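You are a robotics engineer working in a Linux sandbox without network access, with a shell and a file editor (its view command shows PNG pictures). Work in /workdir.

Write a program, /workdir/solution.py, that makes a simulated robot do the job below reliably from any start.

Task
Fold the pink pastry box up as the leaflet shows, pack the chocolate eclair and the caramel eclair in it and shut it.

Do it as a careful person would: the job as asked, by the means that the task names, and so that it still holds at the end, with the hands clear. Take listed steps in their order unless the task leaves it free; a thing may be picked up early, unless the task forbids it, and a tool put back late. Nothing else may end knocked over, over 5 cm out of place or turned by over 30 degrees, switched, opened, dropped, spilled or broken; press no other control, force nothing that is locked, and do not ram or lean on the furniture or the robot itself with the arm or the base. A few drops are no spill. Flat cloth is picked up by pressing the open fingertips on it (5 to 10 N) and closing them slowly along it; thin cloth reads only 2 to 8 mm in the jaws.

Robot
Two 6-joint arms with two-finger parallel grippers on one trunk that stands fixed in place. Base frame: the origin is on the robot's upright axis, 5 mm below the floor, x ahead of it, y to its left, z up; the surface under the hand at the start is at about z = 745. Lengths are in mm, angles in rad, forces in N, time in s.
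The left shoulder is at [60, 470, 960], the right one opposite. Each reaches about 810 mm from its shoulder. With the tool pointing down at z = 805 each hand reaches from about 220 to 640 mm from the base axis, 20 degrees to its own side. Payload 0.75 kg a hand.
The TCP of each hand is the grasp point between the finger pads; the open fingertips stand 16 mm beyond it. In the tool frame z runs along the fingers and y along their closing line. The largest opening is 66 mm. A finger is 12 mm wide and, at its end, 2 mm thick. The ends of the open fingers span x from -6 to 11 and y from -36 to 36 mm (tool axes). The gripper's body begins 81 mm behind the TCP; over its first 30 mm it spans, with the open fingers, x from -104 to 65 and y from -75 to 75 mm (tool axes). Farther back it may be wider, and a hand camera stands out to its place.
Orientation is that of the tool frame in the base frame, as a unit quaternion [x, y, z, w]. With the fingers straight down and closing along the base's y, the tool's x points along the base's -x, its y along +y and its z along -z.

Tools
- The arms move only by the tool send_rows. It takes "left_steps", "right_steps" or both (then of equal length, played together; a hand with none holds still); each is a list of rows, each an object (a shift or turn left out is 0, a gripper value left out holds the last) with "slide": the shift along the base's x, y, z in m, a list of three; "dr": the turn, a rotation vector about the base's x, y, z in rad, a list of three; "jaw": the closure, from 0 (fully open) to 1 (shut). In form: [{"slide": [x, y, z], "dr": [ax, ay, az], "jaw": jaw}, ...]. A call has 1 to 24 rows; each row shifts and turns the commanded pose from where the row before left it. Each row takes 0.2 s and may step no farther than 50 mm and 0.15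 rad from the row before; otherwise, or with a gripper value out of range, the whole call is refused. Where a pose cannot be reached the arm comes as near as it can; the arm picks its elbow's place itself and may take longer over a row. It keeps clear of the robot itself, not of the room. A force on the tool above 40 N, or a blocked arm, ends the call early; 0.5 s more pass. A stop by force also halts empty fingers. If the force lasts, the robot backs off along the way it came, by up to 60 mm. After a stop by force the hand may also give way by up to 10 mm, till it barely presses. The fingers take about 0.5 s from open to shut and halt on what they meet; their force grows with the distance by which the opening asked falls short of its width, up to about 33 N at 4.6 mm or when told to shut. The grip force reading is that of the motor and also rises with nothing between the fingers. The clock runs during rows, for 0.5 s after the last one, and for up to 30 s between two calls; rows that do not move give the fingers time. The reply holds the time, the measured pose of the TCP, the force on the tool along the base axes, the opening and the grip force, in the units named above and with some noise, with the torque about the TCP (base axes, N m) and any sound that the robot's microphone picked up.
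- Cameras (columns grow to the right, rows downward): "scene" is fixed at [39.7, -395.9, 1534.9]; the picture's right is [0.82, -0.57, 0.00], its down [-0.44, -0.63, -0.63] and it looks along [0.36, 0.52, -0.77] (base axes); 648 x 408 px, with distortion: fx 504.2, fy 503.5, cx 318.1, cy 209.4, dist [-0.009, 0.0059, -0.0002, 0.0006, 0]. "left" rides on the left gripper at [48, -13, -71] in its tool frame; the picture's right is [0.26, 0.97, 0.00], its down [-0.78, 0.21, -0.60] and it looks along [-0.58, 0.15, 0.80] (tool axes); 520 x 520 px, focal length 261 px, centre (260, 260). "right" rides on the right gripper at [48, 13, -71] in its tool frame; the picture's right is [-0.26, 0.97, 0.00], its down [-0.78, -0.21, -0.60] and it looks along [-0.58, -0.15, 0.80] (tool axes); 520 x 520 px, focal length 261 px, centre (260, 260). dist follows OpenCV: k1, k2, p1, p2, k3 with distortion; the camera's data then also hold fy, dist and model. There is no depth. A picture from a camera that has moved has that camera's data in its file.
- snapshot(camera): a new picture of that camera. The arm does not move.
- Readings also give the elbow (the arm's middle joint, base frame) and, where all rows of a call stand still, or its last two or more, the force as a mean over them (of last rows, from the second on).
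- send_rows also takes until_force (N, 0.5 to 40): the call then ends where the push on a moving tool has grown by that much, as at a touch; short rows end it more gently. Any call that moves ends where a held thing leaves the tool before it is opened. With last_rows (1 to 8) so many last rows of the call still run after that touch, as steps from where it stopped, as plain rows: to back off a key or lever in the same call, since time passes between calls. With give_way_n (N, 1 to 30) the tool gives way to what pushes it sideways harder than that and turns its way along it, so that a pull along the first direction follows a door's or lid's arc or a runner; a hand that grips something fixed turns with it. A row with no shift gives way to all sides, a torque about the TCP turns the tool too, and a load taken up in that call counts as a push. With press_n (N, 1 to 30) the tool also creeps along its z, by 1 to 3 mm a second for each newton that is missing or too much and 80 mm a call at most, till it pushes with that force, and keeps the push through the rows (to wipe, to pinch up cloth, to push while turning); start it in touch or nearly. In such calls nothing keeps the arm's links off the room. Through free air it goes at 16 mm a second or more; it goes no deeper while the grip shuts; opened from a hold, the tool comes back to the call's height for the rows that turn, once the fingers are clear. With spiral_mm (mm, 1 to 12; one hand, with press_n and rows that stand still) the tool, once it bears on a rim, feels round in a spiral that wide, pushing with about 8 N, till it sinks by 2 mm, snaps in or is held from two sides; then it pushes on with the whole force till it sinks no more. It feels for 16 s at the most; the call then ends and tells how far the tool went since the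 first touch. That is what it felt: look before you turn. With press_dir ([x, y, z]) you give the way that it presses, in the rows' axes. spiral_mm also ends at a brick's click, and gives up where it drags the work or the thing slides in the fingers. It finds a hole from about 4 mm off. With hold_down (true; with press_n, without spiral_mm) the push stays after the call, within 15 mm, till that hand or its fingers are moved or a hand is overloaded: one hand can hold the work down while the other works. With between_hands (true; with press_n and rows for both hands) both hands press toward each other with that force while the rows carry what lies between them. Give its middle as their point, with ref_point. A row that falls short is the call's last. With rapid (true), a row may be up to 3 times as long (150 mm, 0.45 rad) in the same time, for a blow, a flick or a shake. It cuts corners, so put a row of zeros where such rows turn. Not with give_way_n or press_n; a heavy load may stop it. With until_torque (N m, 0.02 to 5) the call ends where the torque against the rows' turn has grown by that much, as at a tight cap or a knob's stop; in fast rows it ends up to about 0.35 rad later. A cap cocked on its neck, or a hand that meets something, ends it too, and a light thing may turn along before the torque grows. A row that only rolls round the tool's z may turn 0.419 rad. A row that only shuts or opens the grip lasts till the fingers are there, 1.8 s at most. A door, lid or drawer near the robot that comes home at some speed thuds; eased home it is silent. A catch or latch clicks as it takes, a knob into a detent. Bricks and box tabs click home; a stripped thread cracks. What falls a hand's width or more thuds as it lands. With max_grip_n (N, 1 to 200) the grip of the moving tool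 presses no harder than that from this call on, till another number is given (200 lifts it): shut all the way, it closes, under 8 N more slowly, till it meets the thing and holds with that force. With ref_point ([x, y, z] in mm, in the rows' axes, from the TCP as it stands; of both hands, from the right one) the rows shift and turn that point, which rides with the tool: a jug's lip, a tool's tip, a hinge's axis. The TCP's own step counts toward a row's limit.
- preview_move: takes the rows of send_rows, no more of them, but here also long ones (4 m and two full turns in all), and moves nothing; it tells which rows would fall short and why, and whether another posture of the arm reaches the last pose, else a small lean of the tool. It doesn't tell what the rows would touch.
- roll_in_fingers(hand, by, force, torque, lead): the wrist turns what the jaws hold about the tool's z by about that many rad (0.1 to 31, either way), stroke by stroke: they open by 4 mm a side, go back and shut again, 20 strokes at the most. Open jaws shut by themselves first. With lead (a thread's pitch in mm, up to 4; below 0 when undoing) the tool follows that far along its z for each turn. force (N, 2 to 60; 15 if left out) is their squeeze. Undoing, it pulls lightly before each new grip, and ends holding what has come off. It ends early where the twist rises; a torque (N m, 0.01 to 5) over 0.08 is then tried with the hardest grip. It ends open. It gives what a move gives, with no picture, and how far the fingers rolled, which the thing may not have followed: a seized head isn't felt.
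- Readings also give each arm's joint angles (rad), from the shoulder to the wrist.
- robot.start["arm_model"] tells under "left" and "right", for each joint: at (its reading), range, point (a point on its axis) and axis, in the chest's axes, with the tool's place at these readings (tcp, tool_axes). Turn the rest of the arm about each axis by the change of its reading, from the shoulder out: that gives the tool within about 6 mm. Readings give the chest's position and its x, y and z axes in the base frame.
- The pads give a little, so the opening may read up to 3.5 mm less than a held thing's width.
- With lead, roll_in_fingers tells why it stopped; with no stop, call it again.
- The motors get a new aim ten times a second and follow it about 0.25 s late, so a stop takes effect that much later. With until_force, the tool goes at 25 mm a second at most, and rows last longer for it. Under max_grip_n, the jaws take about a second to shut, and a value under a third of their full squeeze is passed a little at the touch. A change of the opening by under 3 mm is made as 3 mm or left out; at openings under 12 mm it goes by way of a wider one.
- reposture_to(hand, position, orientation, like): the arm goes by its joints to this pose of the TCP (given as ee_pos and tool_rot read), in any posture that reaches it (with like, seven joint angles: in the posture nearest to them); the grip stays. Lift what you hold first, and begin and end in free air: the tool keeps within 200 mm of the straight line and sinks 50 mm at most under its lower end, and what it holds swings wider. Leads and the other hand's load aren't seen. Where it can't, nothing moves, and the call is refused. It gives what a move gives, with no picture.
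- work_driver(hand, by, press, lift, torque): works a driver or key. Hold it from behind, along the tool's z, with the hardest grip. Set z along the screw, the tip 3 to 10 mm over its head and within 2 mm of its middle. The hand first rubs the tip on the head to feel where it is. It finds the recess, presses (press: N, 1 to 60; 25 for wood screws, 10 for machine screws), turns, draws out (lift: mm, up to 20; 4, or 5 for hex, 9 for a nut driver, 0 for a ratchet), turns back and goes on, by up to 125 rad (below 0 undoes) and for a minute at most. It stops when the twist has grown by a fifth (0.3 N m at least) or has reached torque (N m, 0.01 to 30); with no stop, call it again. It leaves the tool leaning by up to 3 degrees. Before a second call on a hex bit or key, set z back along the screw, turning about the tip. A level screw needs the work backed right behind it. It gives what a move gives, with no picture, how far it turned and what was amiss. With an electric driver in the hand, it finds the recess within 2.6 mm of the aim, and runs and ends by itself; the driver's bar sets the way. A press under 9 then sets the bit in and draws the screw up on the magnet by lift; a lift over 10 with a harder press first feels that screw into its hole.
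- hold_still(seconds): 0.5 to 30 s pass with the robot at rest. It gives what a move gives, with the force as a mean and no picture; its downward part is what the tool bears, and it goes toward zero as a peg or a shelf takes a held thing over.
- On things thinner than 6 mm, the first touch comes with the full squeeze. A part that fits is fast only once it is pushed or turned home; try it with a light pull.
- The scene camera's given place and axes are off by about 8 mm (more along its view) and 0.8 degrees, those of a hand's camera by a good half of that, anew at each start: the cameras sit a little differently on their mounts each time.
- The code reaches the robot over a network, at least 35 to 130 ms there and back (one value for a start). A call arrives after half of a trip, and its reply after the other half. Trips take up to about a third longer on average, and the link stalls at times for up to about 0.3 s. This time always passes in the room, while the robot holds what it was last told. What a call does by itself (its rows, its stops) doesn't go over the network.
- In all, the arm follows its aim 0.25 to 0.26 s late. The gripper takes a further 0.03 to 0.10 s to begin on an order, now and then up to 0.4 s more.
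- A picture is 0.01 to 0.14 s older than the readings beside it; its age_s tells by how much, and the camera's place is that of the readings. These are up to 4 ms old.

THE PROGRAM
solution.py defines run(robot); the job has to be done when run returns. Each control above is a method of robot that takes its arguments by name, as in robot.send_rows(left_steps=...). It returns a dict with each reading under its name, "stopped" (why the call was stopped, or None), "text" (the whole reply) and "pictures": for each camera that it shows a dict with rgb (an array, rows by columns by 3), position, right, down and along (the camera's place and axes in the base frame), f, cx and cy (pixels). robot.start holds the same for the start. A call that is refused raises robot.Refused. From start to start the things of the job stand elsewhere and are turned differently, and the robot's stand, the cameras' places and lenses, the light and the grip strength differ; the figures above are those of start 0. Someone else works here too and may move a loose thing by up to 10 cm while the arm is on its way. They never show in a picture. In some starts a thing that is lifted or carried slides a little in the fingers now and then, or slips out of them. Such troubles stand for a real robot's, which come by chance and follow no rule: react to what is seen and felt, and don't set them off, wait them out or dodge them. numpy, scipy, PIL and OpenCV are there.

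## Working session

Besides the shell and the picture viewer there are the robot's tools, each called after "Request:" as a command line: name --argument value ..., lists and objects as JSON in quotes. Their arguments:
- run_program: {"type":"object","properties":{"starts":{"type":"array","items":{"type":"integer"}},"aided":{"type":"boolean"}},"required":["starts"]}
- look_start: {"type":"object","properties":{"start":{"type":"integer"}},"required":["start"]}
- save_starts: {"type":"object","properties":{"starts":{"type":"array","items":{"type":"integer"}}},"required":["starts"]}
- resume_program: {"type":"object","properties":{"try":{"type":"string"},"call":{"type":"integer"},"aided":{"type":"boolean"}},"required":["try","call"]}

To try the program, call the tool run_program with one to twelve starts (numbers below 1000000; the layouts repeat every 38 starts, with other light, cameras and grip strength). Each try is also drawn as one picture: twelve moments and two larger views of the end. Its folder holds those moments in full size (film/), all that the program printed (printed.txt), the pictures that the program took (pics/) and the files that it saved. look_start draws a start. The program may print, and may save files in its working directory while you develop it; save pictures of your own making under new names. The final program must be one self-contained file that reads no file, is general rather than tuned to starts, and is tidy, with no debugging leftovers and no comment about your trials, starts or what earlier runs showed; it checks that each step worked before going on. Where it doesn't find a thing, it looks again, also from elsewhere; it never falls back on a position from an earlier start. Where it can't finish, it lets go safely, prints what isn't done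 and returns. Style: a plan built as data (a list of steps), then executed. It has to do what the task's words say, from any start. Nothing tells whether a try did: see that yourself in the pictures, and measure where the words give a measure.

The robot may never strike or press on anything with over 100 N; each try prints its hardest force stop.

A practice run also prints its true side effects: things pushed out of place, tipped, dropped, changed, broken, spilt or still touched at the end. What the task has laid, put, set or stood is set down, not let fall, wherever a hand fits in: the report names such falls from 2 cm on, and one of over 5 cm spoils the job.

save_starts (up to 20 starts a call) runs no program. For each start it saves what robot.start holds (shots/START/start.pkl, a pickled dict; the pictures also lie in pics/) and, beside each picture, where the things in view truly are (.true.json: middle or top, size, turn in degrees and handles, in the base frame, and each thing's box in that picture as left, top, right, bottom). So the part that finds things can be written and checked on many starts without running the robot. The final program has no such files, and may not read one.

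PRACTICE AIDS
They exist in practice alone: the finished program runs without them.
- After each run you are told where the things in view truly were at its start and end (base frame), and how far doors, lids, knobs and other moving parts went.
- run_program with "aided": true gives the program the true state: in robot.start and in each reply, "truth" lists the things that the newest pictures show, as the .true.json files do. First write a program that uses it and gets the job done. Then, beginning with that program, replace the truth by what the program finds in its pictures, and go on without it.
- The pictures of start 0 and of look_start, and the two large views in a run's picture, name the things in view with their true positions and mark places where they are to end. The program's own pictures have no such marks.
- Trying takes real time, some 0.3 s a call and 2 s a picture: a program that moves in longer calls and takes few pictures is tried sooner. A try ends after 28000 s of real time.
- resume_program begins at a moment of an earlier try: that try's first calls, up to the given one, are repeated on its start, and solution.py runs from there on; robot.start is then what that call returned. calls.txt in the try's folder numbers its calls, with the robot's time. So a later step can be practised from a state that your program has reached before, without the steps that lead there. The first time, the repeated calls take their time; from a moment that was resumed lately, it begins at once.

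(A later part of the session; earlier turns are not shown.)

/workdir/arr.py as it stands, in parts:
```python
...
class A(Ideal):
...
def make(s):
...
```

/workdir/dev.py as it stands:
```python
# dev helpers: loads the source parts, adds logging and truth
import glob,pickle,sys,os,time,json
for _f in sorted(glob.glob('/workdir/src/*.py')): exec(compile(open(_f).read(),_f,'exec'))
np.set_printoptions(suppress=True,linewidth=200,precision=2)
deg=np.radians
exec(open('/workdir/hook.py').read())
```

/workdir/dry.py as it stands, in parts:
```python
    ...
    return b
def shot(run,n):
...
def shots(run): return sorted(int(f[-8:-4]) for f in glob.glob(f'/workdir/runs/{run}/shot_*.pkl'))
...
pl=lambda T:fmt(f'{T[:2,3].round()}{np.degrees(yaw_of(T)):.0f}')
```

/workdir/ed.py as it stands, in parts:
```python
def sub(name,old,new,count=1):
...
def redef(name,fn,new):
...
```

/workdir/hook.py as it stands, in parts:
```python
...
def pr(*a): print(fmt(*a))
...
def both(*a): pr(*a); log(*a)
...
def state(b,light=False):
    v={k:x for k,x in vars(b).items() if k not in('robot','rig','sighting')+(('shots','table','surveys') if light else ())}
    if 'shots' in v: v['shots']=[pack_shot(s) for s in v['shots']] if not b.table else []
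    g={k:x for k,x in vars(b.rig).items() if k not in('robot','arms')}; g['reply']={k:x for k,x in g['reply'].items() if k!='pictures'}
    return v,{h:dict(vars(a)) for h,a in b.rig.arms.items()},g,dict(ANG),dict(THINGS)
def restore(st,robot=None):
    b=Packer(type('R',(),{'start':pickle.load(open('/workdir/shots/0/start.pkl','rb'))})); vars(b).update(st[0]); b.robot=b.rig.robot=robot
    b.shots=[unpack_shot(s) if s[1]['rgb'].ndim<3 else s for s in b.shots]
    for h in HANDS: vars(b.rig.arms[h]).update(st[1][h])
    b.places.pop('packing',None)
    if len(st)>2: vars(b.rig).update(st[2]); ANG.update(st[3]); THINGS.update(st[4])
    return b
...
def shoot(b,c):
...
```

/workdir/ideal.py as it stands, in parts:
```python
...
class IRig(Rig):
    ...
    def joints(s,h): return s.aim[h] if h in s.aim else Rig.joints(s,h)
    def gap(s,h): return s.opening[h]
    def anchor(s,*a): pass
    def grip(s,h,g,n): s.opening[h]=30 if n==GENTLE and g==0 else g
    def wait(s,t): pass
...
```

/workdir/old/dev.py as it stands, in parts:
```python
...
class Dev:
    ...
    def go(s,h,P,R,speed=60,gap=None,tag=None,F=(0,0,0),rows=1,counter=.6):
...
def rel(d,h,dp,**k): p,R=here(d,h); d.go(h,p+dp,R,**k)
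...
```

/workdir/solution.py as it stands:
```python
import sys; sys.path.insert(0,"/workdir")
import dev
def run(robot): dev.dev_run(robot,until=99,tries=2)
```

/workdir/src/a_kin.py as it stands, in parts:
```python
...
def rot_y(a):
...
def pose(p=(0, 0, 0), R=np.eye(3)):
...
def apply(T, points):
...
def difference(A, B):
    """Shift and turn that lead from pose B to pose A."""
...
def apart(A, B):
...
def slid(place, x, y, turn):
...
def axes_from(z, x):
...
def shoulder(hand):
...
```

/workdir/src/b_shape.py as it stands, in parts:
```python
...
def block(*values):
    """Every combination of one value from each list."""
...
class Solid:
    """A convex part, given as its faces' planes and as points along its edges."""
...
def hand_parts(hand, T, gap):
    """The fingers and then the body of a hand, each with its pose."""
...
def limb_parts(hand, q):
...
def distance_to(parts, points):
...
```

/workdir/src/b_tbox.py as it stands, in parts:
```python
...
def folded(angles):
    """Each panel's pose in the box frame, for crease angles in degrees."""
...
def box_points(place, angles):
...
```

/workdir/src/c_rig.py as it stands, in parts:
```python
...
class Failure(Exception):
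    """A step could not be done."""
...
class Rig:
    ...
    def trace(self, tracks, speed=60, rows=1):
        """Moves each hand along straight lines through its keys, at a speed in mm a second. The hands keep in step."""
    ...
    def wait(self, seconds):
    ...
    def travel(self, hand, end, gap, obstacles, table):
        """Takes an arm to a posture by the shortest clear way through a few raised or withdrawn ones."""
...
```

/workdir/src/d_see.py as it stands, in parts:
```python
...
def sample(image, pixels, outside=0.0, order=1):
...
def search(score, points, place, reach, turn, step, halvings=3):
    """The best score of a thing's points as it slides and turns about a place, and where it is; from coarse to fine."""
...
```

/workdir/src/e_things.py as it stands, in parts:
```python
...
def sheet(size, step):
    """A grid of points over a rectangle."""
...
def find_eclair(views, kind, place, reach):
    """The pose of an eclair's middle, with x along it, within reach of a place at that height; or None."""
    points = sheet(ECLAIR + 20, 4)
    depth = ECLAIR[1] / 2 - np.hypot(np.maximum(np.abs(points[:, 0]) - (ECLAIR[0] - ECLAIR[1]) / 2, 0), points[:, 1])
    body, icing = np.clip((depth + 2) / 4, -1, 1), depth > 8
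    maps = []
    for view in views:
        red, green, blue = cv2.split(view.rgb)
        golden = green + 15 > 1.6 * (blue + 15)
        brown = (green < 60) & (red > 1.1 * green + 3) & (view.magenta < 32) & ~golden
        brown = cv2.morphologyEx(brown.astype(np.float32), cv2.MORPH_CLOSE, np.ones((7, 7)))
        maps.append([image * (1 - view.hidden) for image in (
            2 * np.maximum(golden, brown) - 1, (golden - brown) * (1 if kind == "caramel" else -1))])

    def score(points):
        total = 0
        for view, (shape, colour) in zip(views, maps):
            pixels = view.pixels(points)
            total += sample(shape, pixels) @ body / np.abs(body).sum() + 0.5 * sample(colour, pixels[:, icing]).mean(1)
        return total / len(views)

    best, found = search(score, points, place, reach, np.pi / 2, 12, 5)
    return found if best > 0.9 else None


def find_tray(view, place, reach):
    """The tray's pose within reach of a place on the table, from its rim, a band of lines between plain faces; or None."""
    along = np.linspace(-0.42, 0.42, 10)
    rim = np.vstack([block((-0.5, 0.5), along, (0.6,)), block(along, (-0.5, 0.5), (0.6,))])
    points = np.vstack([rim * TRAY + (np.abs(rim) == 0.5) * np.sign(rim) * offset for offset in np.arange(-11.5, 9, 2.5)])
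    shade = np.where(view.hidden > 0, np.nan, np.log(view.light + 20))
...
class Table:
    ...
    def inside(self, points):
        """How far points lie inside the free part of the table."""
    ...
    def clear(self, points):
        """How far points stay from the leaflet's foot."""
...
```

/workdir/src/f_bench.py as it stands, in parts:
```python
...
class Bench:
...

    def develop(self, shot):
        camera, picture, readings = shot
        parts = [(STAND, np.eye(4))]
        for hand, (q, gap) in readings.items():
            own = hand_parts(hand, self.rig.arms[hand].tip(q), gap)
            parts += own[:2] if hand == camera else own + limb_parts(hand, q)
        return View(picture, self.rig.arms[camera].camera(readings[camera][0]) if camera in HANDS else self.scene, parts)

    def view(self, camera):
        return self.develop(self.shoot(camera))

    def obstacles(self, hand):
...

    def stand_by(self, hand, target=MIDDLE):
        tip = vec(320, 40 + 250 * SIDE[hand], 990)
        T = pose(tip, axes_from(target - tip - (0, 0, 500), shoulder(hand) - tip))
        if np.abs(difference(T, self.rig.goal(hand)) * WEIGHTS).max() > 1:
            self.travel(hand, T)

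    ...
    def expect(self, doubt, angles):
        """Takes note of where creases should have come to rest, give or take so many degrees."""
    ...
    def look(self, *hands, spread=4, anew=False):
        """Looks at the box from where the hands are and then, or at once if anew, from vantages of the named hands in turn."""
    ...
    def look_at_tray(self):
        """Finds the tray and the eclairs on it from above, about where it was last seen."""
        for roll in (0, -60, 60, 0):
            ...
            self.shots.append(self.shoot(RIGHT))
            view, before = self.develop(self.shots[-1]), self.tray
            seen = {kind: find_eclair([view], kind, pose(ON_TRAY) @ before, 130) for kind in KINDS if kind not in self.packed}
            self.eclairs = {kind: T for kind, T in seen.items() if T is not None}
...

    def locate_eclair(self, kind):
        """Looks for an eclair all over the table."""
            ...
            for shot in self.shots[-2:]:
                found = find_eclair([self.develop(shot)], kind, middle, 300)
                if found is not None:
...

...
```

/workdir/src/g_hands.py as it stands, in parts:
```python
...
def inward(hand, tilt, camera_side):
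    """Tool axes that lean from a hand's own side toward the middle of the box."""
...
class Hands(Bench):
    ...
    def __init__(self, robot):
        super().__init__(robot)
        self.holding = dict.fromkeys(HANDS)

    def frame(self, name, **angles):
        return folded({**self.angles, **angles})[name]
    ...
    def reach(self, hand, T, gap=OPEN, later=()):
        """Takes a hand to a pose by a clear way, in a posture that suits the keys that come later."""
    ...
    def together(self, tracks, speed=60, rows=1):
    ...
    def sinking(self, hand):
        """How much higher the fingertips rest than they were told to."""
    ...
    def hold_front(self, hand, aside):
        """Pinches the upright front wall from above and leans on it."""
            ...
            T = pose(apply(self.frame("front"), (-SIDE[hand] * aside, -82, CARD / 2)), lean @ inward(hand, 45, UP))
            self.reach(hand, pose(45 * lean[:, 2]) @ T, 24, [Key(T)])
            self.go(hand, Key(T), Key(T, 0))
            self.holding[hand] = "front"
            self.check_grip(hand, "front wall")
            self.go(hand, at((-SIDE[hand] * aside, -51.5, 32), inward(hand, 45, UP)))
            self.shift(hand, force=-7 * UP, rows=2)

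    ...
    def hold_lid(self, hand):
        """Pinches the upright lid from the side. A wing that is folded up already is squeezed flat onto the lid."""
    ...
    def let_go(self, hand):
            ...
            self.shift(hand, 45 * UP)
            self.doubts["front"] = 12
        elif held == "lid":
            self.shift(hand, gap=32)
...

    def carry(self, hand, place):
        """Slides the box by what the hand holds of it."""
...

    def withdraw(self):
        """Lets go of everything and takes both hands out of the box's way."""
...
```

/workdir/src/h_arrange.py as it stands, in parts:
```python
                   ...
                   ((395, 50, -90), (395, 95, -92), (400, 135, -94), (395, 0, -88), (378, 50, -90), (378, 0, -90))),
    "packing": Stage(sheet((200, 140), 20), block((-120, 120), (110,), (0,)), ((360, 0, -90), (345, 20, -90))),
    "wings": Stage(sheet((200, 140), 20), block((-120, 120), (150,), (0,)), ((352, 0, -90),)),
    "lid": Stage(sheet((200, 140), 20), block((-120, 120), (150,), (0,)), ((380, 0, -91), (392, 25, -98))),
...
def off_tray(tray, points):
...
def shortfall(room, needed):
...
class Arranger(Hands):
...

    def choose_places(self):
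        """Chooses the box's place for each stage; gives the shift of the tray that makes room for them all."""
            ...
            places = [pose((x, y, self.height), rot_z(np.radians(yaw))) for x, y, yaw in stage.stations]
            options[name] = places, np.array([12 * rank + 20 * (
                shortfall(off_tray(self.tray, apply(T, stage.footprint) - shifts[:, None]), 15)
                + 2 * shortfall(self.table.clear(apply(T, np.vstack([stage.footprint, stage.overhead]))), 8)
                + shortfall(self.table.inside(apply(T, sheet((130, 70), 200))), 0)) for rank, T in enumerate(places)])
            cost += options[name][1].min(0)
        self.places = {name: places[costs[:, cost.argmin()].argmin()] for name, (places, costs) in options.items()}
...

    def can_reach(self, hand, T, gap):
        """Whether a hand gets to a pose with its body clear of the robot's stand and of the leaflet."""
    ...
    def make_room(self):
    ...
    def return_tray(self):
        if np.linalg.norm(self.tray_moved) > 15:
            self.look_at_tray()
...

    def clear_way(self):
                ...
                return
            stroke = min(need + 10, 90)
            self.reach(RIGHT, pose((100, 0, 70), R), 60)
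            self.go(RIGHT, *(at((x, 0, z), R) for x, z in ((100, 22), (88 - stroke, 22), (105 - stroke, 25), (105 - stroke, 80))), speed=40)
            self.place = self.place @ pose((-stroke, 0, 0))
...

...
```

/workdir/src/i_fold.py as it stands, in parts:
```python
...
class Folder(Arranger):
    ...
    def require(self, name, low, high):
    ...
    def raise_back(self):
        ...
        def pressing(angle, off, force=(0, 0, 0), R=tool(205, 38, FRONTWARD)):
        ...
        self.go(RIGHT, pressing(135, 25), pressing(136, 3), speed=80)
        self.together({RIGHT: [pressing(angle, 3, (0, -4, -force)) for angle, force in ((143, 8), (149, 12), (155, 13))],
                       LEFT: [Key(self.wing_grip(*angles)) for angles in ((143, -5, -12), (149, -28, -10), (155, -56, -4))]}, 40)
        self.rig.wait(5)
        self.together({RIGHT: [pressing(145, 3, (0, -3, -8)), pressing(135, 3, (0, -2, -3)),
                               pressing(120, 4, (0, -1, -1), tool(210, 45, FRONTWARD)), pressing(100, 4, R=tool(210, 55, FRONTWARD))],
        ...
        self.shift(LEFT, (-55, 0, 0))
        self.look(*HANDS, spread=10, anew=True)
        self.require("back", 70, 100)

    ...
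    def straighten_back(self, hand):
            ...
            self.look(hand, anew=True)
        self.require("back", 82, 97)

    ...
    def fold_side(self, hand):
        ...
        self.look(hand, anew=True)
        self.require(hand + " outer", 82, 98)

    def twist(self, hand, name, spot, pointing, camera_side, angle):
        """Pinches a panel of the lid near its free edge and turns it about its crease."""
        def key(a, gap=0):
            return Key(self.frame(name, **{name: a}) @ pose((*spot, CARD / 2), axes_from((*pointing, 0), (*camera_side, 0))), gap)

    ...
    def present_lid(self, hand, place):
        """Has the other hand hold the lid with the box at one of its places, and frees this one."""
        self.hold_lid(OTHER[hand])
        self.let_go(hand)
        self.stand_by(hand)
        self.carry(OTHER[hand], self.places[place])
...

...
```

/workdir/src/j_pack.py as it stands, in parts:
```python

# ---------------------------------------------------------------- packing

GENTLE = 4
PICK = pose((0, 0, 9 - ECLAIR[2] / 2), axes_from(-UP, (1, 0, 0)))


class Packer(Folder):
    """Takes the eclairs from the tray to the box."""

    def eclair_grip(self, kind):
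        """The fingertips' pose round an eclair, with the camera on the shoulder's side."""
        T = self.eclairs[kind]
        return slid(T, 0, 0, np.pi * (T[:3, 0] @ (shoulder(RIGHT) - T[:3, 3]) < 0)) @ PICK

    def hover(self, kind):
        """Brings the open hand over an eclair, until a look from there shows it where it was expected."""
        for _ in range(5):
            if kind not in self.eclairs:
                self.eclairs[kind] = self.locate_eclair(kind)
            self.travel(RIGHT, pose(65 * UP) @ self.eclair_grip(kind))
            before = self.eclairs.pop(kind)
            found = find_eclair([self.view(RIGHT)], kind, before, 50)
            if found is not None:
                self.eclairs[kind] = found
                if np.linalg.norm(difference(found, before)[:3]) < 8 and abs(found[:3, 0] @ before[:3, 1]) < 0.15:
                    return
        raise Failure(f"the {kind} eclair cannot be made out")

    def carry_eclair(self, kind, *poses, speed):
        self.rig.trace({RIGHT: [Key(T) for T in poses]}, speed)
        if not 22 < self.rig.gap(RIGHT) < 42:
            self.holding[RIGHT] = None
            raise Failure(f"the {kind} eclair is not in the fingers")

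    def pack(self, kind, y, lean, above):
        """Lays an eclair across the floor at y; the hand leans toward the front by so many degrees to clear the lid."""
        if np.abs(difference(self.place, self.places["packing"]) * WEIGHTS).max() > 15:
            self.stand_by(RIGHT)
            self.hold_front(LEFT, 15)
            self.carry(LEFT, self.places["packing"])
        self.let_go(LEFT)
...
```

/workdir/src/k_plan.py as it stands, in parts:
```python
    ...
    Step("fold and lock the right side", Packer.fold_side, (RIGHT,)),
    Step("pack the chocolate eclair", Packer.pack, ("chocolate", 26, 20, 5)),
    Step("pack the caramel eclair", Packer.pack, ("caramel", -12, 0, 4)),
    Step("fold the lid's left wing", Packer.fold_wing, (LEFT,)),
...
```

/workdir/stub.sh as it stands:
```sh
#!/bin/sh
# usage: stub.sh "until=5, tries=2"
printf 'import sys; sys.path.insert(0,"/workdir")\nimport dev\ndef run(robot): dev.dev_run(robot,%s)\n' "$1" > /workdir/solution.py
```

View /workdir/v/a.png

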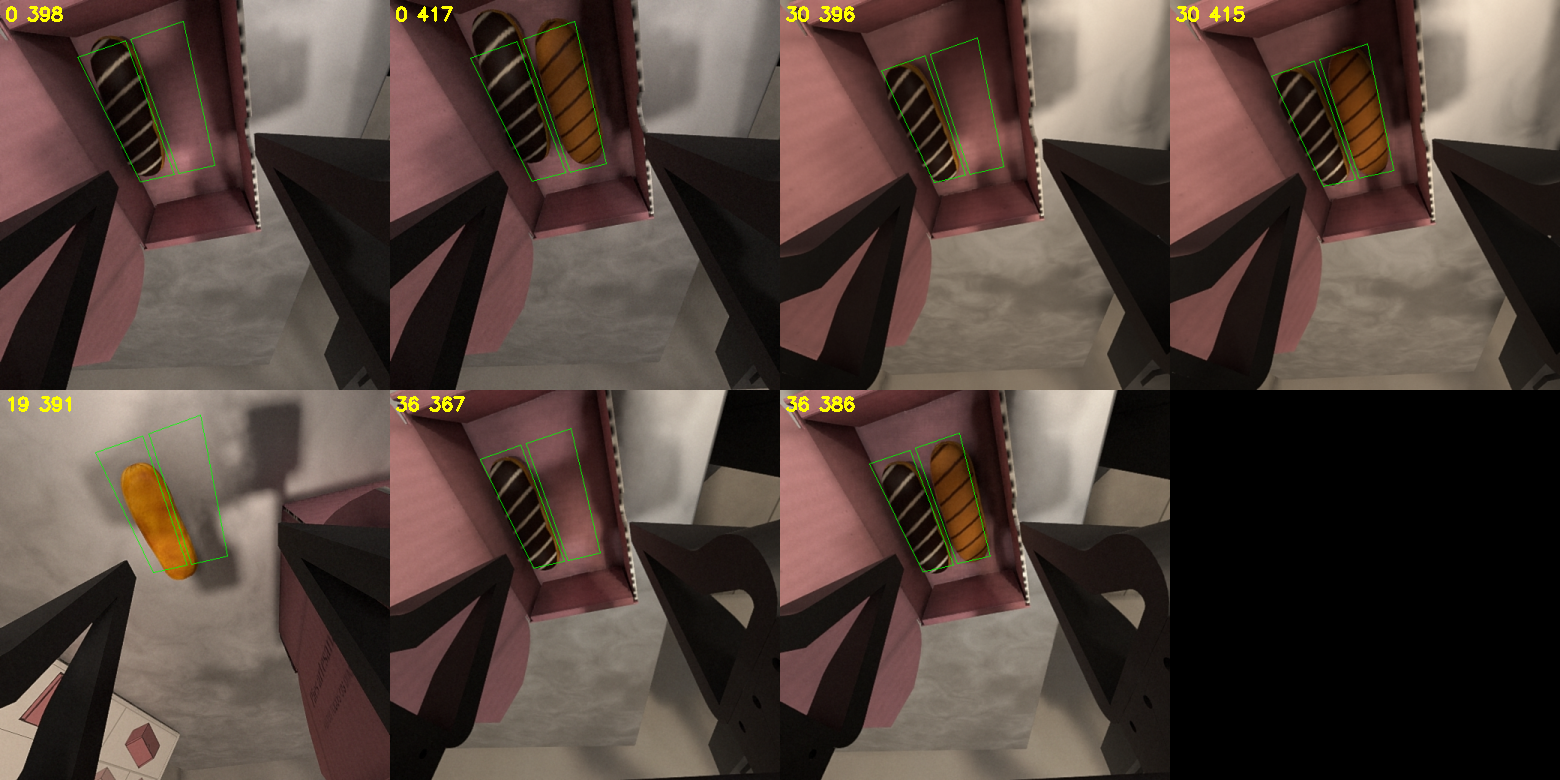

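```bash
cd /workdir && for s in 1 0 3 20; do echo "# $s"; grep -E 'raise_back:(8[4-9]|9[0-9]) \|' runs/060_start$s/log.txt | cut -c1-210 | head -5; done
```

```text
# 1
#183 t337 raise_back:87 | l[-84 -36 80] e[0.5 -0.4 1.2] F[1 1 3] g1.9 r[21 22 37] e[0.9 0.4 -0.5] F[-7 9 -4] g0.0 B=135
#184 t340 raise_back:88 | l[-85 -11 92] e[-0.4 -4.2 6.3] F[-5 -5 12] g1.9 r[20 12 31] e[0.2 0.8 5.8] F[1 4 8] g0.0 box[340 50 -82 0] d[7 -8] lid=-39 B=142 lw=-5 rbe=-11 lbe=-11
#185 t345 raise_back:90 | rbe=-13 lbe=-13
#186 t346 raise_back:90 |
#187 t349 raise_back:91 | l[-85 57 114] e[-0.2 -3.7 -0.1] F[-2 -4 3] g1.9 r[21 50 49] e[1 1.6 0.8] F[-1 2 1] g0.0 box[324 55 -91 3] d[-0 -23] lid=-18 B=90 lw=10 rbe=-1 lbe=-1
# 0
#162 t280 raise_back:87 | r[20 20 36] e[0.1 -0.9 -0.7] F[-9 9 -4] g0.0 B=136
#163 t283 raise_back:88 | l[-85 -11 92] e[-0.4 -3.9 6.6] F[-3 -6 12] g2.0 r[19 11 30] e[-0.9 -0.5 4.7] F[-4 10 9] g0.0 box[329 84 -86 0] d[3 -9] rbe=-14 B=144 lbe=-14 lid=-41 lw=-4
#164 t288 raise_back:90 | l[-85 -11 91] e[-0.4 -3.9 5.3] F[-2 -6 9] g2.0 r[19 9 29] e[-0.7 -2.5 3.5] F[-3 7 8] g0.0 rbe=-21 lbe=-21 lid=-44
#165 t289 raise_back:90 |
#166 t292 raise_back:91 | l[-85 60 113] e[-0.3 -1.3 -0.8] F[-1 -5 4] g1.8 r[20 47 47] e[0.4 -1.6 -1.1] F[-2 2 2] g0.0 box[315 89 -96 4] d[-3 -23] rbe=-8 B=93 lo=4 lbe=-8 lid=-21 lw=11
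# 3
#182 t326 raise_back:87 | r[22 22 34] e[2 1 -2.6] F[-7 11 -3] g0.0 B=137
#183 t329 raise_back:88 | l[-84 -8 92] e[0.5 -1.1 6.2] F[-4 -5 14] g2.0 r[22 13 28] e[1.7 2.2 2.7] F[-4 13 10] g0.0 box[337 54 -84 0] d[1 -12] lw=-3 lbe=-17 lid=-43 B=145 rbe=-17
#184 t334 raise_back:90 | l[-85 -9 90] e[0.4 -1.6 4.6] F[-1 -4 10] g2.0 r[21 12 27] e[1.2 0.5 1.4] F[-3 9 5] g0.0 lbe=-26 lid=-46 B=147 rbe=-26
#185 t335 raise_back:90 |
#186 t337 raise_back:91 | l[-86 60 113] e[-0.6 -1.3 -0.8] F[-1 -5 6] g1.7 r[21 50 48] e[1.3 1 0.2] F[4 -7 3] g0.0 box[326 59 -92 3] d[-6 -22] lw=10 lbe=-11 lid=-24 B=96 lo=3 rbe=-11
# 20
#161 t293 raise_back:87 | r[22 20 36] e[1.9 -1.7 -1.4] F[-9 10 -3] g0.0 B=136
#162 t296 raise_back:88 | l[-85 -10 91] e[-0.3 -2.5 5] F[-0 -6 11] g2.3 r[20 12 29] e[0.2 0.7 4.1] F[2 8 18] g0.0 box[342 57 -84 0] d[2 -4] B=145 rbe=-17 lbe=-17 lid=-42 lw=-4
#163 t301 raise_back:90 | l[-85 -10 88] e[-0.3 -3 2.3] F[-2 -4 5] g2.3 r[20 10 27] e[-0.4 -1.2 1.6] F[-1 7 16] g0.0 B=149 rbe=-29 lbe=-29 lid=-46
#164 t302 raise_back:90 |
#165 t304 raise_back:91 | l[-86 58 113] e[-0.6 -2.9 -1] F[-2 -5 4] g2.1 r[21 48 47] e[1.1 -0.7 -1.5] F[2 -2 2] g0.0 box[327 61 -92 3] d[-4 -18] B=95 rbe=-13 lo=3 lbe=-13 lid=-22 lw=10
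```

```bash
cd /workdir && python - <<'E'
from ed import *
redef('e','find_eclair','''
def find_eclair(view, kind, place, reach, least=0.9):
    """The pose of an eclair's middle, with x along it, within reach of a place at that height; or None."""
    points = sheet(ECLAIR + 20, 4)
    depth = ECLAIR[1] / 2 - np.hypot(np.maximum(np.abs(points[:, 0]) - (ECLAIR[0] - ECLAIR[1]) / 2, 0), points[:, 1])
    body, icing = np.clip((depth + 2) / 4, -1, 1), depth > 8
    red, green, blue = cv2.split(view.rgb)
    golden = green + 15 > 1.6 * (blue + 15)
    brown = (green < 60) & (red > 1.1 * green + 3) & (view.magenta < 32) & ~golden
    brown = cv2.morphologyEx(brown.astype(np.float32), cv2.MORPH_CLOSE, np.ones((7, 7)))
    shape = (2 * np.maximum(golden, brown) - 1) * (1 - view.hidden)
    colour = (golden - brown) * (1 if kind == "caramel" else -1) * (1 - view.hidden)

    def score(points):
        pixels = view.pixels(points)
        return sample(shape, pixels) @ body / np.abs(body).sum() + 0.5 * sample(colour, pixels[:, icing]).mean(1)

    best, found = search(score, points, place, reach, np.pi / 2, 12, 5)
    return found if best > least else None
''')
sub('f','find_eclair([view],','find_eclair(view,'); sub('f','find_eclair([self.develop(shot)],','find_eclair(self.develop(shot),')
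sub('f','''            own = hand_parts(hand, self.rig.arms[hand].tip(q), gap)
            parts += own[:2] if hand == camera else own + limb_parts(hand, q)
''','''            T = self.rig.arms[hand].tip(q)
            own = hand_parts(hand, T, gap)
            parts += own[:2] if hand == camera else own + limb_parts(hand, q)
            parts += [(solid, T) for solid in self.rig.loads[hand]]
''')
sub('i','''((143, 8), (149, 12), (155, 13))],''','''((143, 8), (149, 13), (155, 16))],''')
sub('i','''        self.rig.wait(5)
        self.together({RIGHT: [pressing(145''','''        for force in (20, 24):
            if self.sinking(RIGHT) > 2:
                self.go(RIGHT, pressing(155, 3, (0, -3, -force)), rows=4)
        self.rig.wait(4.6)
        self.together({RIGHT: [pressing(145''')
sub('g','''            self.doubts["front"] = 12
''','''            if not self.locked:
                self.expect(15, {"front": 55})
''')
sub('g','''        self.holding = dict.fromkeys(HANDS)
''','''        self.holding = dict.fromkeys(HANDS)
        self.locked = set()
''')
sub('i','''        self.require(hand + " outer", 82, 98)
''','''        self.require(hand + " outer", 82, 98)
        self.locked.add(hand)
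        for name in ("front", "back", *(f"{hand} {part}" for part in ("front ear", "back ear", "outer", "top", "inner"))):
            self.angles[name] = 90
            self.doubts.pop(name, None)
''')
sub('i','''        self.require("back", 82, 97)''','''        self.require("back", 78, 97)''')
sub('g','''            self.reach(hand, pose(45 * lean[:, 2]) @ T, 24, [Key(T)])
''','''            upright = at((-SIDE[hand] * aside, -51.5, 32), inward(hand, 45, UP))
            self.reach(hand, pose(45 * lean[:, 2]) @ T, 24, [Key(T), upright])
''')
sub('g','''            self.go(hand, at((-SIDE[hand] * aside, -51.5, 32), inward(hand, 45, UP)))
''','''            self.go(hand, upright)
''')
E
cat > t1.py <<'E'
from dry import *
import dev
_s=dev.search; R=[]
def s(*a):
    r=_s(*a); R.append(r[0]); return r
dev.search=s
for run,n in(('060_start0',398),('060_start0',417),('060_start30',396),('060_start30',415),('060_start19',391),('059_start36',367),('059_start36',386)):
    b,sh,w=shot(run,n); v=b.develop(sh)
    for k,y in zip(KINDS,(26,-12)):
        F=find_eclair(v,k,b.place@pose((0,y,15.5)),24,-9); P=v.pixels(apply(F,sheet((70,16),2))); c=np.array([sample(v.rgb[...,i],P) for i in range(3)]).T
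        print(run,n,k,round(R[-1],2),pl(inv(b.place)@F),np.percentile(c,(20,50,80),axis=0).round().tolist())
E
python t1.py
```

```text
060_start0 398 chocolate 1.0 [28 36]49 [[18.0, 9.0, 6.0], [42.0, 24.0, 22.0], [63.0, 40.0, 37.0]]
060_start0 398 caramel 0.11 [24 -44]12 [[29.0, 13.0, 13.0], [40.0, 19.0, 19.0], [50.0, 25.0, 25.0]]
060_start0 417 chocolate 0.94 [31 55]-7 [[47.0, 28.0, 28.0], [61.0, 38.0, 38.0], [71.0, 45.0, 45.0]]
060_start0 417 caramel 0.73 [6 -15]3 [[77.0, 42.0, 15.0], [93.0, 52.0, 19.0], [105.0, 60.0, 22.0]]
060_start30 396 chocolate 1.05 [2 38]15 [[18.0, 8.0, 5.0], [31.0, 18.0, 12.0], [55.0, 38.0, 30.0]]
060_start30 396 caramel 0.11 [36 -38]29 [[45.0, 20.0, 19.0], [52.0, 25.0, 23.0], [61.0, 31.0, 29.0]]
060_start30 415 chocolate 1.01 [2 39]9 [[19.0, 8.0, 5.0], [31.0, 18.0, 13.0], [54.0, 38.0, 30.0]]
060_start30 415 caramel 0.81 [7 -9]-1 [[79.0, 38.0, 9.0], [106.0, 55.0, 16.0], [128.0, 69.0, 23.0]]
060_start19 391 chocolate 0.49 [-13 18]6 [[157.0, 86.0, 5.0], [169.0, 97.0, 9.0], [186.0, 105.0, 15.0]]
060_start19 391 caramel 1.49 [-13 18]6 [[157.0, 86.0, 5.0], [169.0, 97.0, 9.0], [186.0, 105.0, 15.0]]
059_start36 367 chocolate 1.04 [-4 24]-13 [[17.0, 7.0, 4.0], [20.0, 10.0, 7.0], [63.0, 46.0, 34.0]]
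059_start36 367 caramel 0.14 [-5 18]-0 [[18.0, 7.0, 4.0], [30.0, 17.0, 9.0], [88.0, 59.0, 29.0]]
059_start36 386 chocolate 1.0 [-4 36]12 [[17.0, 7.0, 5.0], [26.0, 15.0, 10.0], [55.0, 36.0, 31.0]]
059_start36 386 caramel 0.9 [-0 -16]-8 [[84.0, 44.0, 12.0], [109.0, 59.0, 18.0], [134.0, 75.0, 23.0]]
```

```bash
cd /workdir && python - <<'E'
from ed import *
sub('e','reach, least=0.9):','reach):'); sub('e','''    return found if best > least else None
''','''    return found if best > 0.9 else None


def shows_eclair(view, place):
    """Whether icing, which is yellower than the card, shows where an eclair has been laid in the box."""
    pixels = view.pixels(apply(place, sheet((60, 16), 1) + 8 * UP))
    return np.mean(sample(view.pinkness, pixels, 1) < 0.03) > 0.07
''')
E
cat > t1.py <<'E'
from dry import *
for run,n in(('060_start0',398),('060_start0',417),('060_start30',396),('060_start30',415),('059_start36',367),('059_start36',386)):
    b,sh,w=shot(run,n); v=b.develop(sh)
    for k,y in zip(KINDS,(26,-12)):
        T=b.place@pose((0,y,15.5)); P=v.pixels(apply(T,sheet((60,16),1)+8*UP)); print(run,n,k,np.percentile(sample(v.pinkness,P),(3,7,15,25,50)),shows_eclair(v,T))
E
python t1.py
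```

```text
060_start0 398 chocolate [-0.    0.01  0.03  0.07  0.17] True
060_start0 398 caramel [0.35 0.36 0.37 0.38 0.39] False
060_start0 417 chocolate [-0.    0.01  0.03  0.08  0.18] True
060_start0 417 caramel [-0.34 -0.32 -0.3  -0.28 -0.24] True
060_start30 396 chocolate [-0.04 -0.03 -0.01  0.02  0.14] True
060_start30 396 caramel [0.33 0.34 0.35 0.36 0.37] False
060_start30 415 chocolate [-0.04 -0.03 -0.    0.02  0.14] True
060_start30 415 caramel [-0.37 -0.36 -0.34 -0.33 -0.29] True
059_start36 367 chocolate [-0.03 -0.02 -0.    0.02  0.16] True
059_start36 367 caramel [0.33 0.33 0.34 0.34 0.36] False
059_start36 386 chocolate [-0.03 -0.02  0.    0.03  0.16] True
059_start36 386 caramel [-0.39 -0.37 -0.35 -0.33 -0.29] True
```

```bash
cd /workdir && python - <<'E'
from ed import *
sub('e','sample(view.pinkness, pixels, 1) < 0.03) > 0.07','sample(view.pinkness, pixels, 1) < PINK) > 0.2')
sub('e','''"""Whether icing, which is yellower than the card, shows where''','''"""Whether something other than card shows where''')
sub('f','''    def develop(self, shot):
        camera, picture, readings = shot
        parts = [(STAND, np.eye(4))]
''','''    def develop(self, shot, hide_box=False):
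        camera, picture, readings = shot
        parts = [(STAND, np.eye(4))] + [(PANELS[name].solid, self.place @ T) for name, T in folded(self.angles).items() if hide_box]
''')
sub('f','''    def view(self, camera):
        return self.develop(self.shoot(camera))
''','''    def view(self, camera, hide_box=False):
        return self.develop(self.shoot(camera), hide_box)
''')
sub('f','view, before = self.develop(self.shots[-1]), self.tray','view, before = self.develop(self.shots[-1], hide_box=True), self.tray')
sub('f','find_eclair(self.develop(shot), kind','find_eclair(self.develop(shot, hide_box=True), kind')
sub('h','''            options[name] = places, np.array([12 * rank + 20 * (
                shortfall(off_tray(self.tray, apply(T, stage.footprint) - shifts[:, None]), 15)
                + 2 * shortfall(self.table.clear(apply(T, np.vstack([stage.footprint, stage.overhead]))), 8)
                + shortfall(self.table.inside(apply(T, sheet((130, 70), 200))), 0)) for rank, T in enumerate(places)])
''','''            options[name] = places, np.array([12 * rank + 20 * self.misfit(stage, T, shifts[:, None]) for rank, T in enumerate(places)])
''')
sub('h','''    def choose_places(self):''','''    def misfit(self, stage, place, tray_shift=0):
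        """How much room a stage lacks with the box at a place."""
        return (shortfall(off_tray(self.tray, apply(place, stage.footprint) - tray_shift), 15)
                + 2 * shortfall(self.table.clear(apply(place, np.vstack([stage.footprint, stage.overhead]))), 8)
                + shortfall(self.table.inside(apply(place, sheet((130, 70), 200))), 0))

    def choose_places(self):''')
sub('h','''    "packing": Stage(sheet((200, 140), 20), block((-120, 120), (110,), (0,)), ((360, 0, -90), (345, 20, -90))),
''','')
sub('g','''    def withdraw(self):''','''    def bring(self, place):
        """Slides the folded box to a place by its front wall, lets go and looks at it."""
        if np.abs(difference(self.place, place) * WEIGHTS).max() > 15:
            self.stand_by(RIGHT)
            self.hold_front(LEFT, 15)
            self.carry(LEFT, place)
        self.let_go(LEFT)
        self.look(RIGHT, LEFT, spread=8, anew=True)

    def withdraw(self):''')
open('src/j_pack.py','w').write('''

# ---------------------------------------------------------------- packing

GENTLE = 4
GRIPS = [pose((0, 0, 9 - ECLAIR[2] / 2), rot_y(np.radians(tilt)) @ axes_from(-UP, (1, 0, 0))) for tilt in (12, 22, 0)]
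Berth = namedtuple("Berth", "y lean above")
Berth.__doc__ = "Where an eclair lies across the floor, by how many degrees the hand leans away from the lid, and the height of release."
BERTHS = {"chocolate": Berth(25, 20, 5), "caramel": Berth(-13, 0, 4)}


def laid(kind):
    y, lean, above = BERTHS[kind]
    return pose((0, y, CARD + ECLAIR[2] / 2 + above), rot((np.radians(lean), 0, 0)))


class Packer(Folder):
    """Takes the eclairs from the tray to the box."""

    def choose_grip(self, kind, place):
        """The fingertips' pose round an eclair and the same in the eclair's frame, with the box at a place; or None."""
        box = box_points(place, self.angles)
        for T in sorted((slid(self.eclairs[kind], 0, 0, turn) for turn in (0, np.pi)), key=lambda T: T[:3, 0] @ (T[:3, 3] - shoulder(RIGHT))):
            for grip in GRIPS:
                picks = [pose(up * UP) @ T @ grip for up in (0, 35, 70)]
                lays = [place @ laid(kind) @ pose(up * UP) @ grip for up in (0, 70)]
                if (all(self.can_reach(RIGHT, P, OPEN) for P in picks + lays)
                        and all(distance_to(hand_parts(RIGHT, P, OPEN), box).min() > 15 for P in picks)):
                    return picks[0], grip
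        return None

    def place_box_for(self, kind):
        """Has the box stand where the hand gets round the eclair and into the box; best where that holds for both."""
        shifts = sorted(block(range(-40, 41, 20), range(-20, 141, 20)), key=np.linalg.norm)
        places = [self.place] + [slid(self.places["wings"], x, y, 0) for x, y in shifts]
        for kinds in (list(self.eclairs), [kind]):
            for place in places:
                if (place is self.place or self.misfit(STAGES["wings"], place) < 8) and all(self.choose_grip(k, place) for k in kinds):
                    return self.bring(place)
        raise Failure(f"the {kind} eclair is out of reach")

    def hover(self, kind):
        """Brings the open hand over an eclair, until a look from there shows it where it was expected; gives the grip."""
        for _ in range(6):
            if kind not in self.eclairs:
                self.eclairs[kind] = self.locate_eclair(kind)
            choice = self.choose_grip(kind, self.place)
            if self.holding[LEFT] or not choice:
                self.place_box_for(kind)
                continue
            self.travel(RIGHT, pose(60 * UP) @ choice[0], OPEN, [self.place @ laid(kind) @ pose(70 * UP) @ choice[1]])
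            before, grip = choice[0] @ inv(choice[1]), choice[1]
            found = self.eclairs[kind] = find_eclair(self.view(RIGHT, hide_box=True), kind, before, 50)
            if found is None:
                del self.eclairs[kind]
            elif apart(found, before) < 8 and found[:3, 0] @ before[:3, 0] > 0.99:
                return grip
        raise Failure(f"the {kind} eclair cannot be made out")

    def check_load(self, kind):
        if not 22 < self.rig.gap(RIGHT) < 42:
            self.rig.loads[RIGHT] = []
            raise Failure(f"the {kind} eclair is not in the fingers")

    def pick_up(self, kind):
        grip = self.hover(kind)
        T = self.eclairs.pop(kind) @ grip
        self.rig.trace({RIGHT: [Key(pose(35 * UP) @ T, 56), Key(T)]}, 50)
        self.rig.grip(RIGHT, 0, GENTLE)
        self.rig.wait(0.6)
        self.rig.loads[RIGHT] = [Solid(apply(inv(grip), block(*np.outer(ECLAIR, (-0.5, 0.5)))))]
        self.rig.trace({RIGHT: [Key(pose(40 * UP) @ T)]})
        return T, grip

    def release_at(self, T, up):
        """Lowers what the right hand holds to a pose, opens a little and leaves by the same way."""
        self.rig.trace({RIGHT: [Key(pose(20 * up) @ T)]}, 50)
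        self.rig.trace({RIGHT: [Key(T)]}, 25)
        self.rig.grip(RIGHT, self.rig.gap(RIGHT) + 6, GENTLE)
        self.rig.loads[RIGHT] = []
        self.rig.wait(0.6)
        self.rig.trace({RIGHT: [Key(pose(70 * up) @ T)]}, 50)

    def pack(self, kind):
        source, grip = self.pick_up(kind)
        try:
            self.check_load(kind)
            self.reach(RIGHT, laid(kind) @ pose(70 * UP) @ grip, 0)
            before = self.place
            self.look(LEFT)
            if apart(self.place, before) > 8:
                self.reach(RIGHT, laid(kind) @ pose(70 * UP) @ grip, 0)
            self.check_load(kind)
        except Failure:
            if self.rig.loads[RIGHT]:
                self.travel(RIGHT, pose(40 * UP) @ source, 0)
                self.release_at(source, UP)
            raise
        berth = self.place @ laid(kind)
        self.release_at(berth @ grip, berth[:3, 2])
        self.go(RIGHT, Key(pose((0, -15, 100)) @ grip))
        self.rig.grip(RIGHT, OPEN, 200)
        self.look(RIGHT, LEFT, spread=8)
        if apart(self.place @ laid(kind), berth) > 25 or not shows_eclair(self.view(RIGHT), berth):
            raise Failure(f"the {kind} eclair does not lie in the box")
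        self.packed.add(kind)
''')
sub('k','("chocolate", 26, 20, 5)','("chocolate",)'); sub('k','("caramel", -12, 0, 4)','("caramel",)')
sub('i','''        self.hold_lid(OTHER[hand])
        self.let_go(hand)
''','''        if not any(self.holding.values()) and np.abs(difference(self.place, self.places[place]) * WEIGHTS).max() > 35:
            self.bring(self.places[place])
        self.hold_lid(OTHER[hand])
        self.let_go(hand)
''')
sub('hook.py','''    if len(st)>2: vars(b.rig)''','''    b.places.pop('packing',None)
    if len(st)>2: vars(b.rig)''')
sub('hook.py',"g={k:x for k,x in vars(b.rig).items() if k not in('robot','arms')}","g={k:x for k,x in vars(b.rig).items() if k not in('robot','arms','loads')}")
E
cat arr.py
```

```text
import os; os.environ['OPENBLAS_NUM_THREADS']='1'
from ideal import *
from lay import truth
def fake_table(T):
    t=Table.__new__(Table); ground=block(np.arange(0,720,CELL),np.arange(0,1400,CELL),(0,)).reshape(180,350,3)+(*t.CORNER,735)
    free=ground[...,0]>200; leaflet=np.zeros_like(free)
    for k,v in T.items():
        if 'leaflet' in k:
            p=np.abs(apply(inv(pose(v['centre'],rot_z(deg(v['yaw'])))),ground)[...,:2]); leaflet=(p<vec(*v['size'][:2])/2+6).all(-1)
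    leaflet[-1,-1]=True; free&=~leaflet; e=distance_transform_edt
    t.inland=(e(free)-e(~free))*CELL; t.room=(e(~leaflet)-e(leaflet))*CELL; return t
pl=lambda T:fmt(f'{T[:2,3].round()}{np.degrees(yaw_of(T)):.0f}')
class A(Ideal):
    def look_at_tray(s): s.eclairs={k:s.tray@T for k,T in s.rel.items()}
    def glance(s,*a): s.trail.append(pl(s.place)); return True
def make(s):
    T=truth(s); P=lambda v,z:pose((*v['centre'][:2],z),rot_z(deg(v['yaw'])))
    b=A(P(T['pink pastry box'],735),{},False); b.table=fake_table(T); b.trail=[]
    b.eclairs={k:P(T[k+' eclair'],751) for k in KINDS if k+' eclair' in T}
    b.tray=P(T['white eclair tray'],735) if 'white eclair tray' in T else pose((*np.mean([e[:2,3] for e in b.eclairs.values()],0),735),b.eclairs['caramel'][:3,:3])
    b.rel={k:inv(b.tray)@e for k,e in b.eclairs.items()}; return b,T
if __name__=='__main__':
  for s in map(int,sys.argv[1:]):
    b,T=make(s); o=[s,any('leaflet' in k for k in T),pl(b.place),'tray',pl(b.tray)]; t=time.time()
    try:
        b.make_room(); o+=['by',b.tray_moved[:2].round(),*map(pl,b.places.values())]; b.slide_blank()
    except Failure as e: o+=[e,[f'{f.name}:{f.lineno}' for f in traceback.extract_tb(e.__traceback__)][1:-1]]
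    pr(*o,'|',*b.trail,b.rig.warn or '',round(time.time()-t)); sys.stdout.flush()
```

```bash
cd /workdir && cat > arr2.py <<'E'
from arr import *
import dev
dev.find_eclair=lambda v,k,p,r:p; dev.shows_eclair=lambda *a:True
A.view=lambda *a,**k:None
A.look_at_tray=lambda s:setattr(s,'eclairs',{k:s.tray@T for k,T in s.rel.items() if k not in s.packed})
for s in map(int,sys.argv[1:]):
    b,T=make(s); o=[s]; t=time.time()
    if len(b.eclairs)<2: pr(s,'no truth'); continue
    try:
        b.rig.quick=True; b.make_room(); b.rig.quick=False; o+=['by',b.tray_moved[:2].round()]; b.place=b.places['walls']; b.angles.update(ERECT); b.rig.quick=True
        for h in HANDS: b.stand_by(h)
        b.rig.quick=False; b.hold_front(LEFT,15); o+=[pl(b.place)]
        for k in KINDS: b.pack(k); o+=[k[:4],pl(b.place)]
        b.rig.quick=True
        for h in HANDS: b.stand_by(h)
        b.rig.quick=False
        b.place=b.places['lid']; b.angles.update({'lid':90,'flap':90,'left wing':95,'right wing':95}); b.return_tray(); o+=['end',pl(b.place)]
    except Failure as e: o+=[e,[f'{f.name}:{f.lineno}' for f in traceback.extract_tb(e.__traceback__)][1:-1]]
    pr(*o,b.rig.warn or '',round(time.time()-t)); sys.stdout.flush()
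E
timeout 570 python arr2.py $(seq 0 2 37) > a0.txt 2>&1 & timeout 570 python arr2.py $(seq 1 2 37) > a1.txt 2>&1; wait; cat a0.txt a1.txt | cut -c1-250
```

```text
0 by [0 0] [400 135]-94 the chocolate eclair is not in the fingers ['pack:93'] 3
2 by [-40 -70] [395 95]-92 the chocolate eclair is not in the fingers ['pack:93'] 4
4 by [0 0] [395 95]-92 the chocolate eclair is not in the fingers ['pack:93'] 3
6 by [0 0] [395 50]-90 the chocolate eclair is not in the fingers ['pack:93'] 2
8 by [0 0] [395 95]-92 the chocolate eclair is not in the fingers ['pack:93'] 2
10 by [0 0] [400 135]-94 the chocolate eclair is not in the fingers ['pack:93'] 2
12 by [10 -30] [395 95]-92 the chocolate eclair is not in the fingers ['pack:93'] 4
14 by [0 0] [400 135]-94 the chocolate eclair is not in the fingers ['pack:93'] 2
16 by [0 -50] [395 95]-92 the chocolate eclair is not in the fingers ['pack:93'] 3
18 by [0 0] [395 50]-90 the chocolate eclair is not in the fingers ['pack:93'] 2
20 by [50 0] [395 50]-90 the chocolate eclair is not in the fingers ['pack:93'] 3
22 by [40 0] [395 95]-92 the chocolate eclair is not in the fingers ['pack:93'] 2
24 by [20 -20] [400 135]-94 the chocolate eclair is not in the fingers ['pack:93'] 3
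26 by [0 0] [395 50]-90 the chocolate eclair is not in the fingers ['pack:93'] 3
28 by [60 -150] [395 95]-92 the chocolate eclair is not in the fingers ['pack:93'] 4
30 by [-40 -120] [400 135]-94 the chocolate eclair is not in the fingers ['pack:93'] 2
32 by [50 -70] [400 135]-94 the chocolate eclair is not in the fingers ['pack:93'] 2
34 by [0 0] [400 135]-94 the chocolate eclair is not in the fingers ['pack:93'] 4
36 by [0 0] [395 50]-90 the chocolate eclair is not in the fingers ['pack:93'] 3
1 by [50 -110] [395 95]-92 the chocolate eclair is not in the fingers ['pack:93'] 5
3 by [10 -160] [395 95]-92 the chocolate eclair is not in the fingers ['pack:93'] 4
5 by [0 0] [395 50]-90 the chocolate eclair is not in the fingers ['pack:93'] 2
7 by [0 0] [395 50]-90 the chocolate eclair is not in the fingers ['pack:93'] 2
9 by [-10 -30] [395 50]-90 the chocolate eclair is not in the fingers ['pack:93'] 3
11 by [20 -40] [400 135]-94 the chocolate eclair is not in the fingers ['pack:93'] 3
13 by [0 0] [400 135]-94 the chocolate eclair is not in the fingers ['pack:93'] 2
15 by [-60 -110] [395 95]-92 the chocolate eclair is not in the fingers ['pack:93'] 4
17 by [0 0] [395 95]-92 the chocolate eclair is not in the fingers ['pack:93'] 2
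19 by [40 -190] [395 95]-92 the chocolate eclair is not in the fingers ['pack:93'] 4
21 by [0 0] [395 95]-92 the chocolate eclair is not in the fingers ['pack:93'] 2
23 by [0 0] [395 50]-90 the chocolate eclair is not in the fingers ['pack:93'] 3
25 by [0 0] [395 95]-92 the chocolate eclair is not in the fingers ['pack:93'] 4
27 by [60 0] [395 50]-90 the chocolate eclair is not in the fingers ['pack:93'] 3
29 by [30 -30] [395 95]-92 the chocolate eclair is not in the fingers ['pack:93'] 3
31 by [20 -100] [400 135]-94 the chocolate eclair is not in the fingers ['pack:93'] 3
33 by [50 -50] [395 95]-92 the chocolate eclair is not in the fingers ['pack:93'] 5
35 by [10 -30] [400 135]-94 the chocolate eclair is not in the fingers ['pack:93'] 4
37 by [-40 -150] [395 50]-90 the chocolate eclair is not in the fingers ['pack:93'] 3
```

```bash
cd /workdir && python - <<'E'
from ed import *
sub('ideal.py','def gap(s,h): return s.opening[h]','def gap(s,h): return 30 if s.loads[h] else s.opening[h]')
sub('ideal.py','s.opening[h]=30 if n==GENTLE and g==0 else g','s.opening[h]=g')
E
timeout 570 python arr2.py $(seq 0 2 37) > a0.txt 2>&1 & timeout 570 python arr2.py $(seq 1 2 37) > a1.txt 2>&1; wait; cat a0.txt a1.txt | sed 's/by \[0 0\]//; s/end \[380 0\]-91//' | cut -c1-250
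```

```text
0  [400 135]-94 choc [332 0]-90 cara [332 0]-90 end [392 25]-98 4
2 by [-40 -70] [395 95]-92 choc [352 20]-90 cara [352 20]-90  7
4  [395 95]-92 choc [352 0]-90 cara [352 0]-90  4
6  [395 50]-90 choc [395 50]-90 cara [395 50]-90  3
8  [395 95]-92 choc [352 0]-90 cara [352 0]-90  3
10  [400 135]-94 choc [352 0]-90 cara [352 0]-90  3
12 by [10 -30] [395 95]-92 choc [352 0]-90 cara [352 0]-90  5
14  [400 135]-94 choc [352 0]-90 cara [352 0]-90  2
16 by [0 -50] [395 95]-92 choc [352 0]-90 cara [352 0]-90 end [380 20]-91 7
18  [395 50]-90 choc [395 50]-90 cara [395 50]-90  3
20 by [50 0] [395 50]-90 choc [395 50]-90 cara [395 50]-90  4
22 by [40 0] [395 95]-92 choc [352 0]-90 cara [352 0]-90  3
24 by [20 -20] [400 135]-94 choc [352 0]-90 cara [352 0]-90  5
26  [395 50]-90 choc [395 50]-90 cara [395 50]-90  5
28 by [60 -150] [395 95]-92 choc [352 0]-90 cara [352 0]-90 end [382 140]-91 {'return_tray:106 clear_way:119': array([1., 99., 48])} 7
30 by [-40 -120] [400 135]-94 choc [352 0]-90 cara [352 0]-90 end [382 90]-91 3
32 by [50 -70] [400 135]-94 choc [352 0]-90 cara [352 0]-90  3
34  [400 135]-94 choc [352 0]-90 cara [352 0]-90 end [392 25]-98 5
36  [395 50]-90 choc [395 50]-90 cara [395 50]-90  5
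1 by [50 -110] [395 95]-92 choc [352 0]-90 cara [352 0]-90 end [382 120]-91 8
3 by [10 -160] [395 95]-92 choc [332 0]-90 cara [332 0]-90 end [382 130]-91 {'return_tray:106 clear_way:119': array([3., 99., 48])} 8
5  [395 50]-90 choc [395 50]-90 cara [395 50]-90  4
7  [395 50]-90 choc [395 50]-90 cara [395 50]-90  4
9 by [-10 -30] [395 50]-90 choc [395 50]-90 cara [395 50]-90  5
11 by [20 -40] [400 135]-94 choc [332 20]-90 cara [332 20]-90 end [381 40]-91 6
13  [400 135]-94 choc [352 0]-90 cara [352 0]-90  2
15 by [-60 -110] [395 95]-92 choc [352 0]-90 cara [352 0]-90  7
17  [395 95]-92 choc [352 0]-90 cara [352 0]-90  4
19 by [40 -190] [395 95]-92 choc [352 0]-90 cara [352 0]-90 end [384 220]-91 {'return_tray:106 clear_way:119': array([-16., 99., 48]), 'look:175 stand_by:97': array([-7., 99., 99])} 7
21  [395 95]-92 choc [352 0]-90 cara [352 0]-90  3
23  [395 50]-90 choc [395 50]-90 cara [395 50]-90  6
25  [395 95]-92 choc [352 0]-90 cara [352 0]-90  5
27 by [60 0] [395 50]-90 choc [395 50]-90 cara [395 50]-90  4
29 by [30 -30] [395 95]-92 choc [352 0]-90 cara [352 0]-90 end [380 20]-91 6
31 by [20 -100] [400 135]-94 choc [352 0]-90 cara [352 0]-90 end [382 90]-91 5
33 by [50 -50] [395 95]-92 choc [352 20]-90 cara [352 20]-90 end [381 60]-91 7
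35 by [10 -30] [400 135]-94 choc [332 20]-90 cara [332 20]-90 end [392 25]-98 5
37 by [-40 -150] [395 50]-90 choc [395 50]-90 cara [395 50]-90  5
```

```bash
cd /workdir && python - <<'E'
from ed import *
sub('f','''    def stand_by(self, hand, target=MIDDLE):
        tip = vec(320, 40 + 250 * SIDE[hand], 990)''','''    def stand_by(self, hand, target=MIDDLE, aside=250):
        tip = vec(320, 40 + aside * SIDE[hand], 990)''')
sub('h','''            stroke = min(need + 10, 90)
''','''            stroke = min(need + 10, 90)
            self.stand_by(LEFT, aside=400)
''')
sub('h','''            self.look(*HANDS, spread=10, anew=True)
        raise Failure("the box stays''','''            self.look(RIGHT, spread=10, anew=True)
        raise Failure("the box stays''')
sub('h','if np.linalg.norm(self.tray_moved) > 15:','if np.linalg.norm(self.tray_moved) > 30:')
E
python arr2.py 19 3
./stub.sh "until=99,tries=2"
```

```text
19 by [40 -190] [395 95]-92 choc [352 0]-90 cara [352 0]-90 end [384 220]-91 6
3 by [10 -160] [395 95]-92 choc [332 0]-90 cara [332 0]-90 end [382 130]-91 7
```

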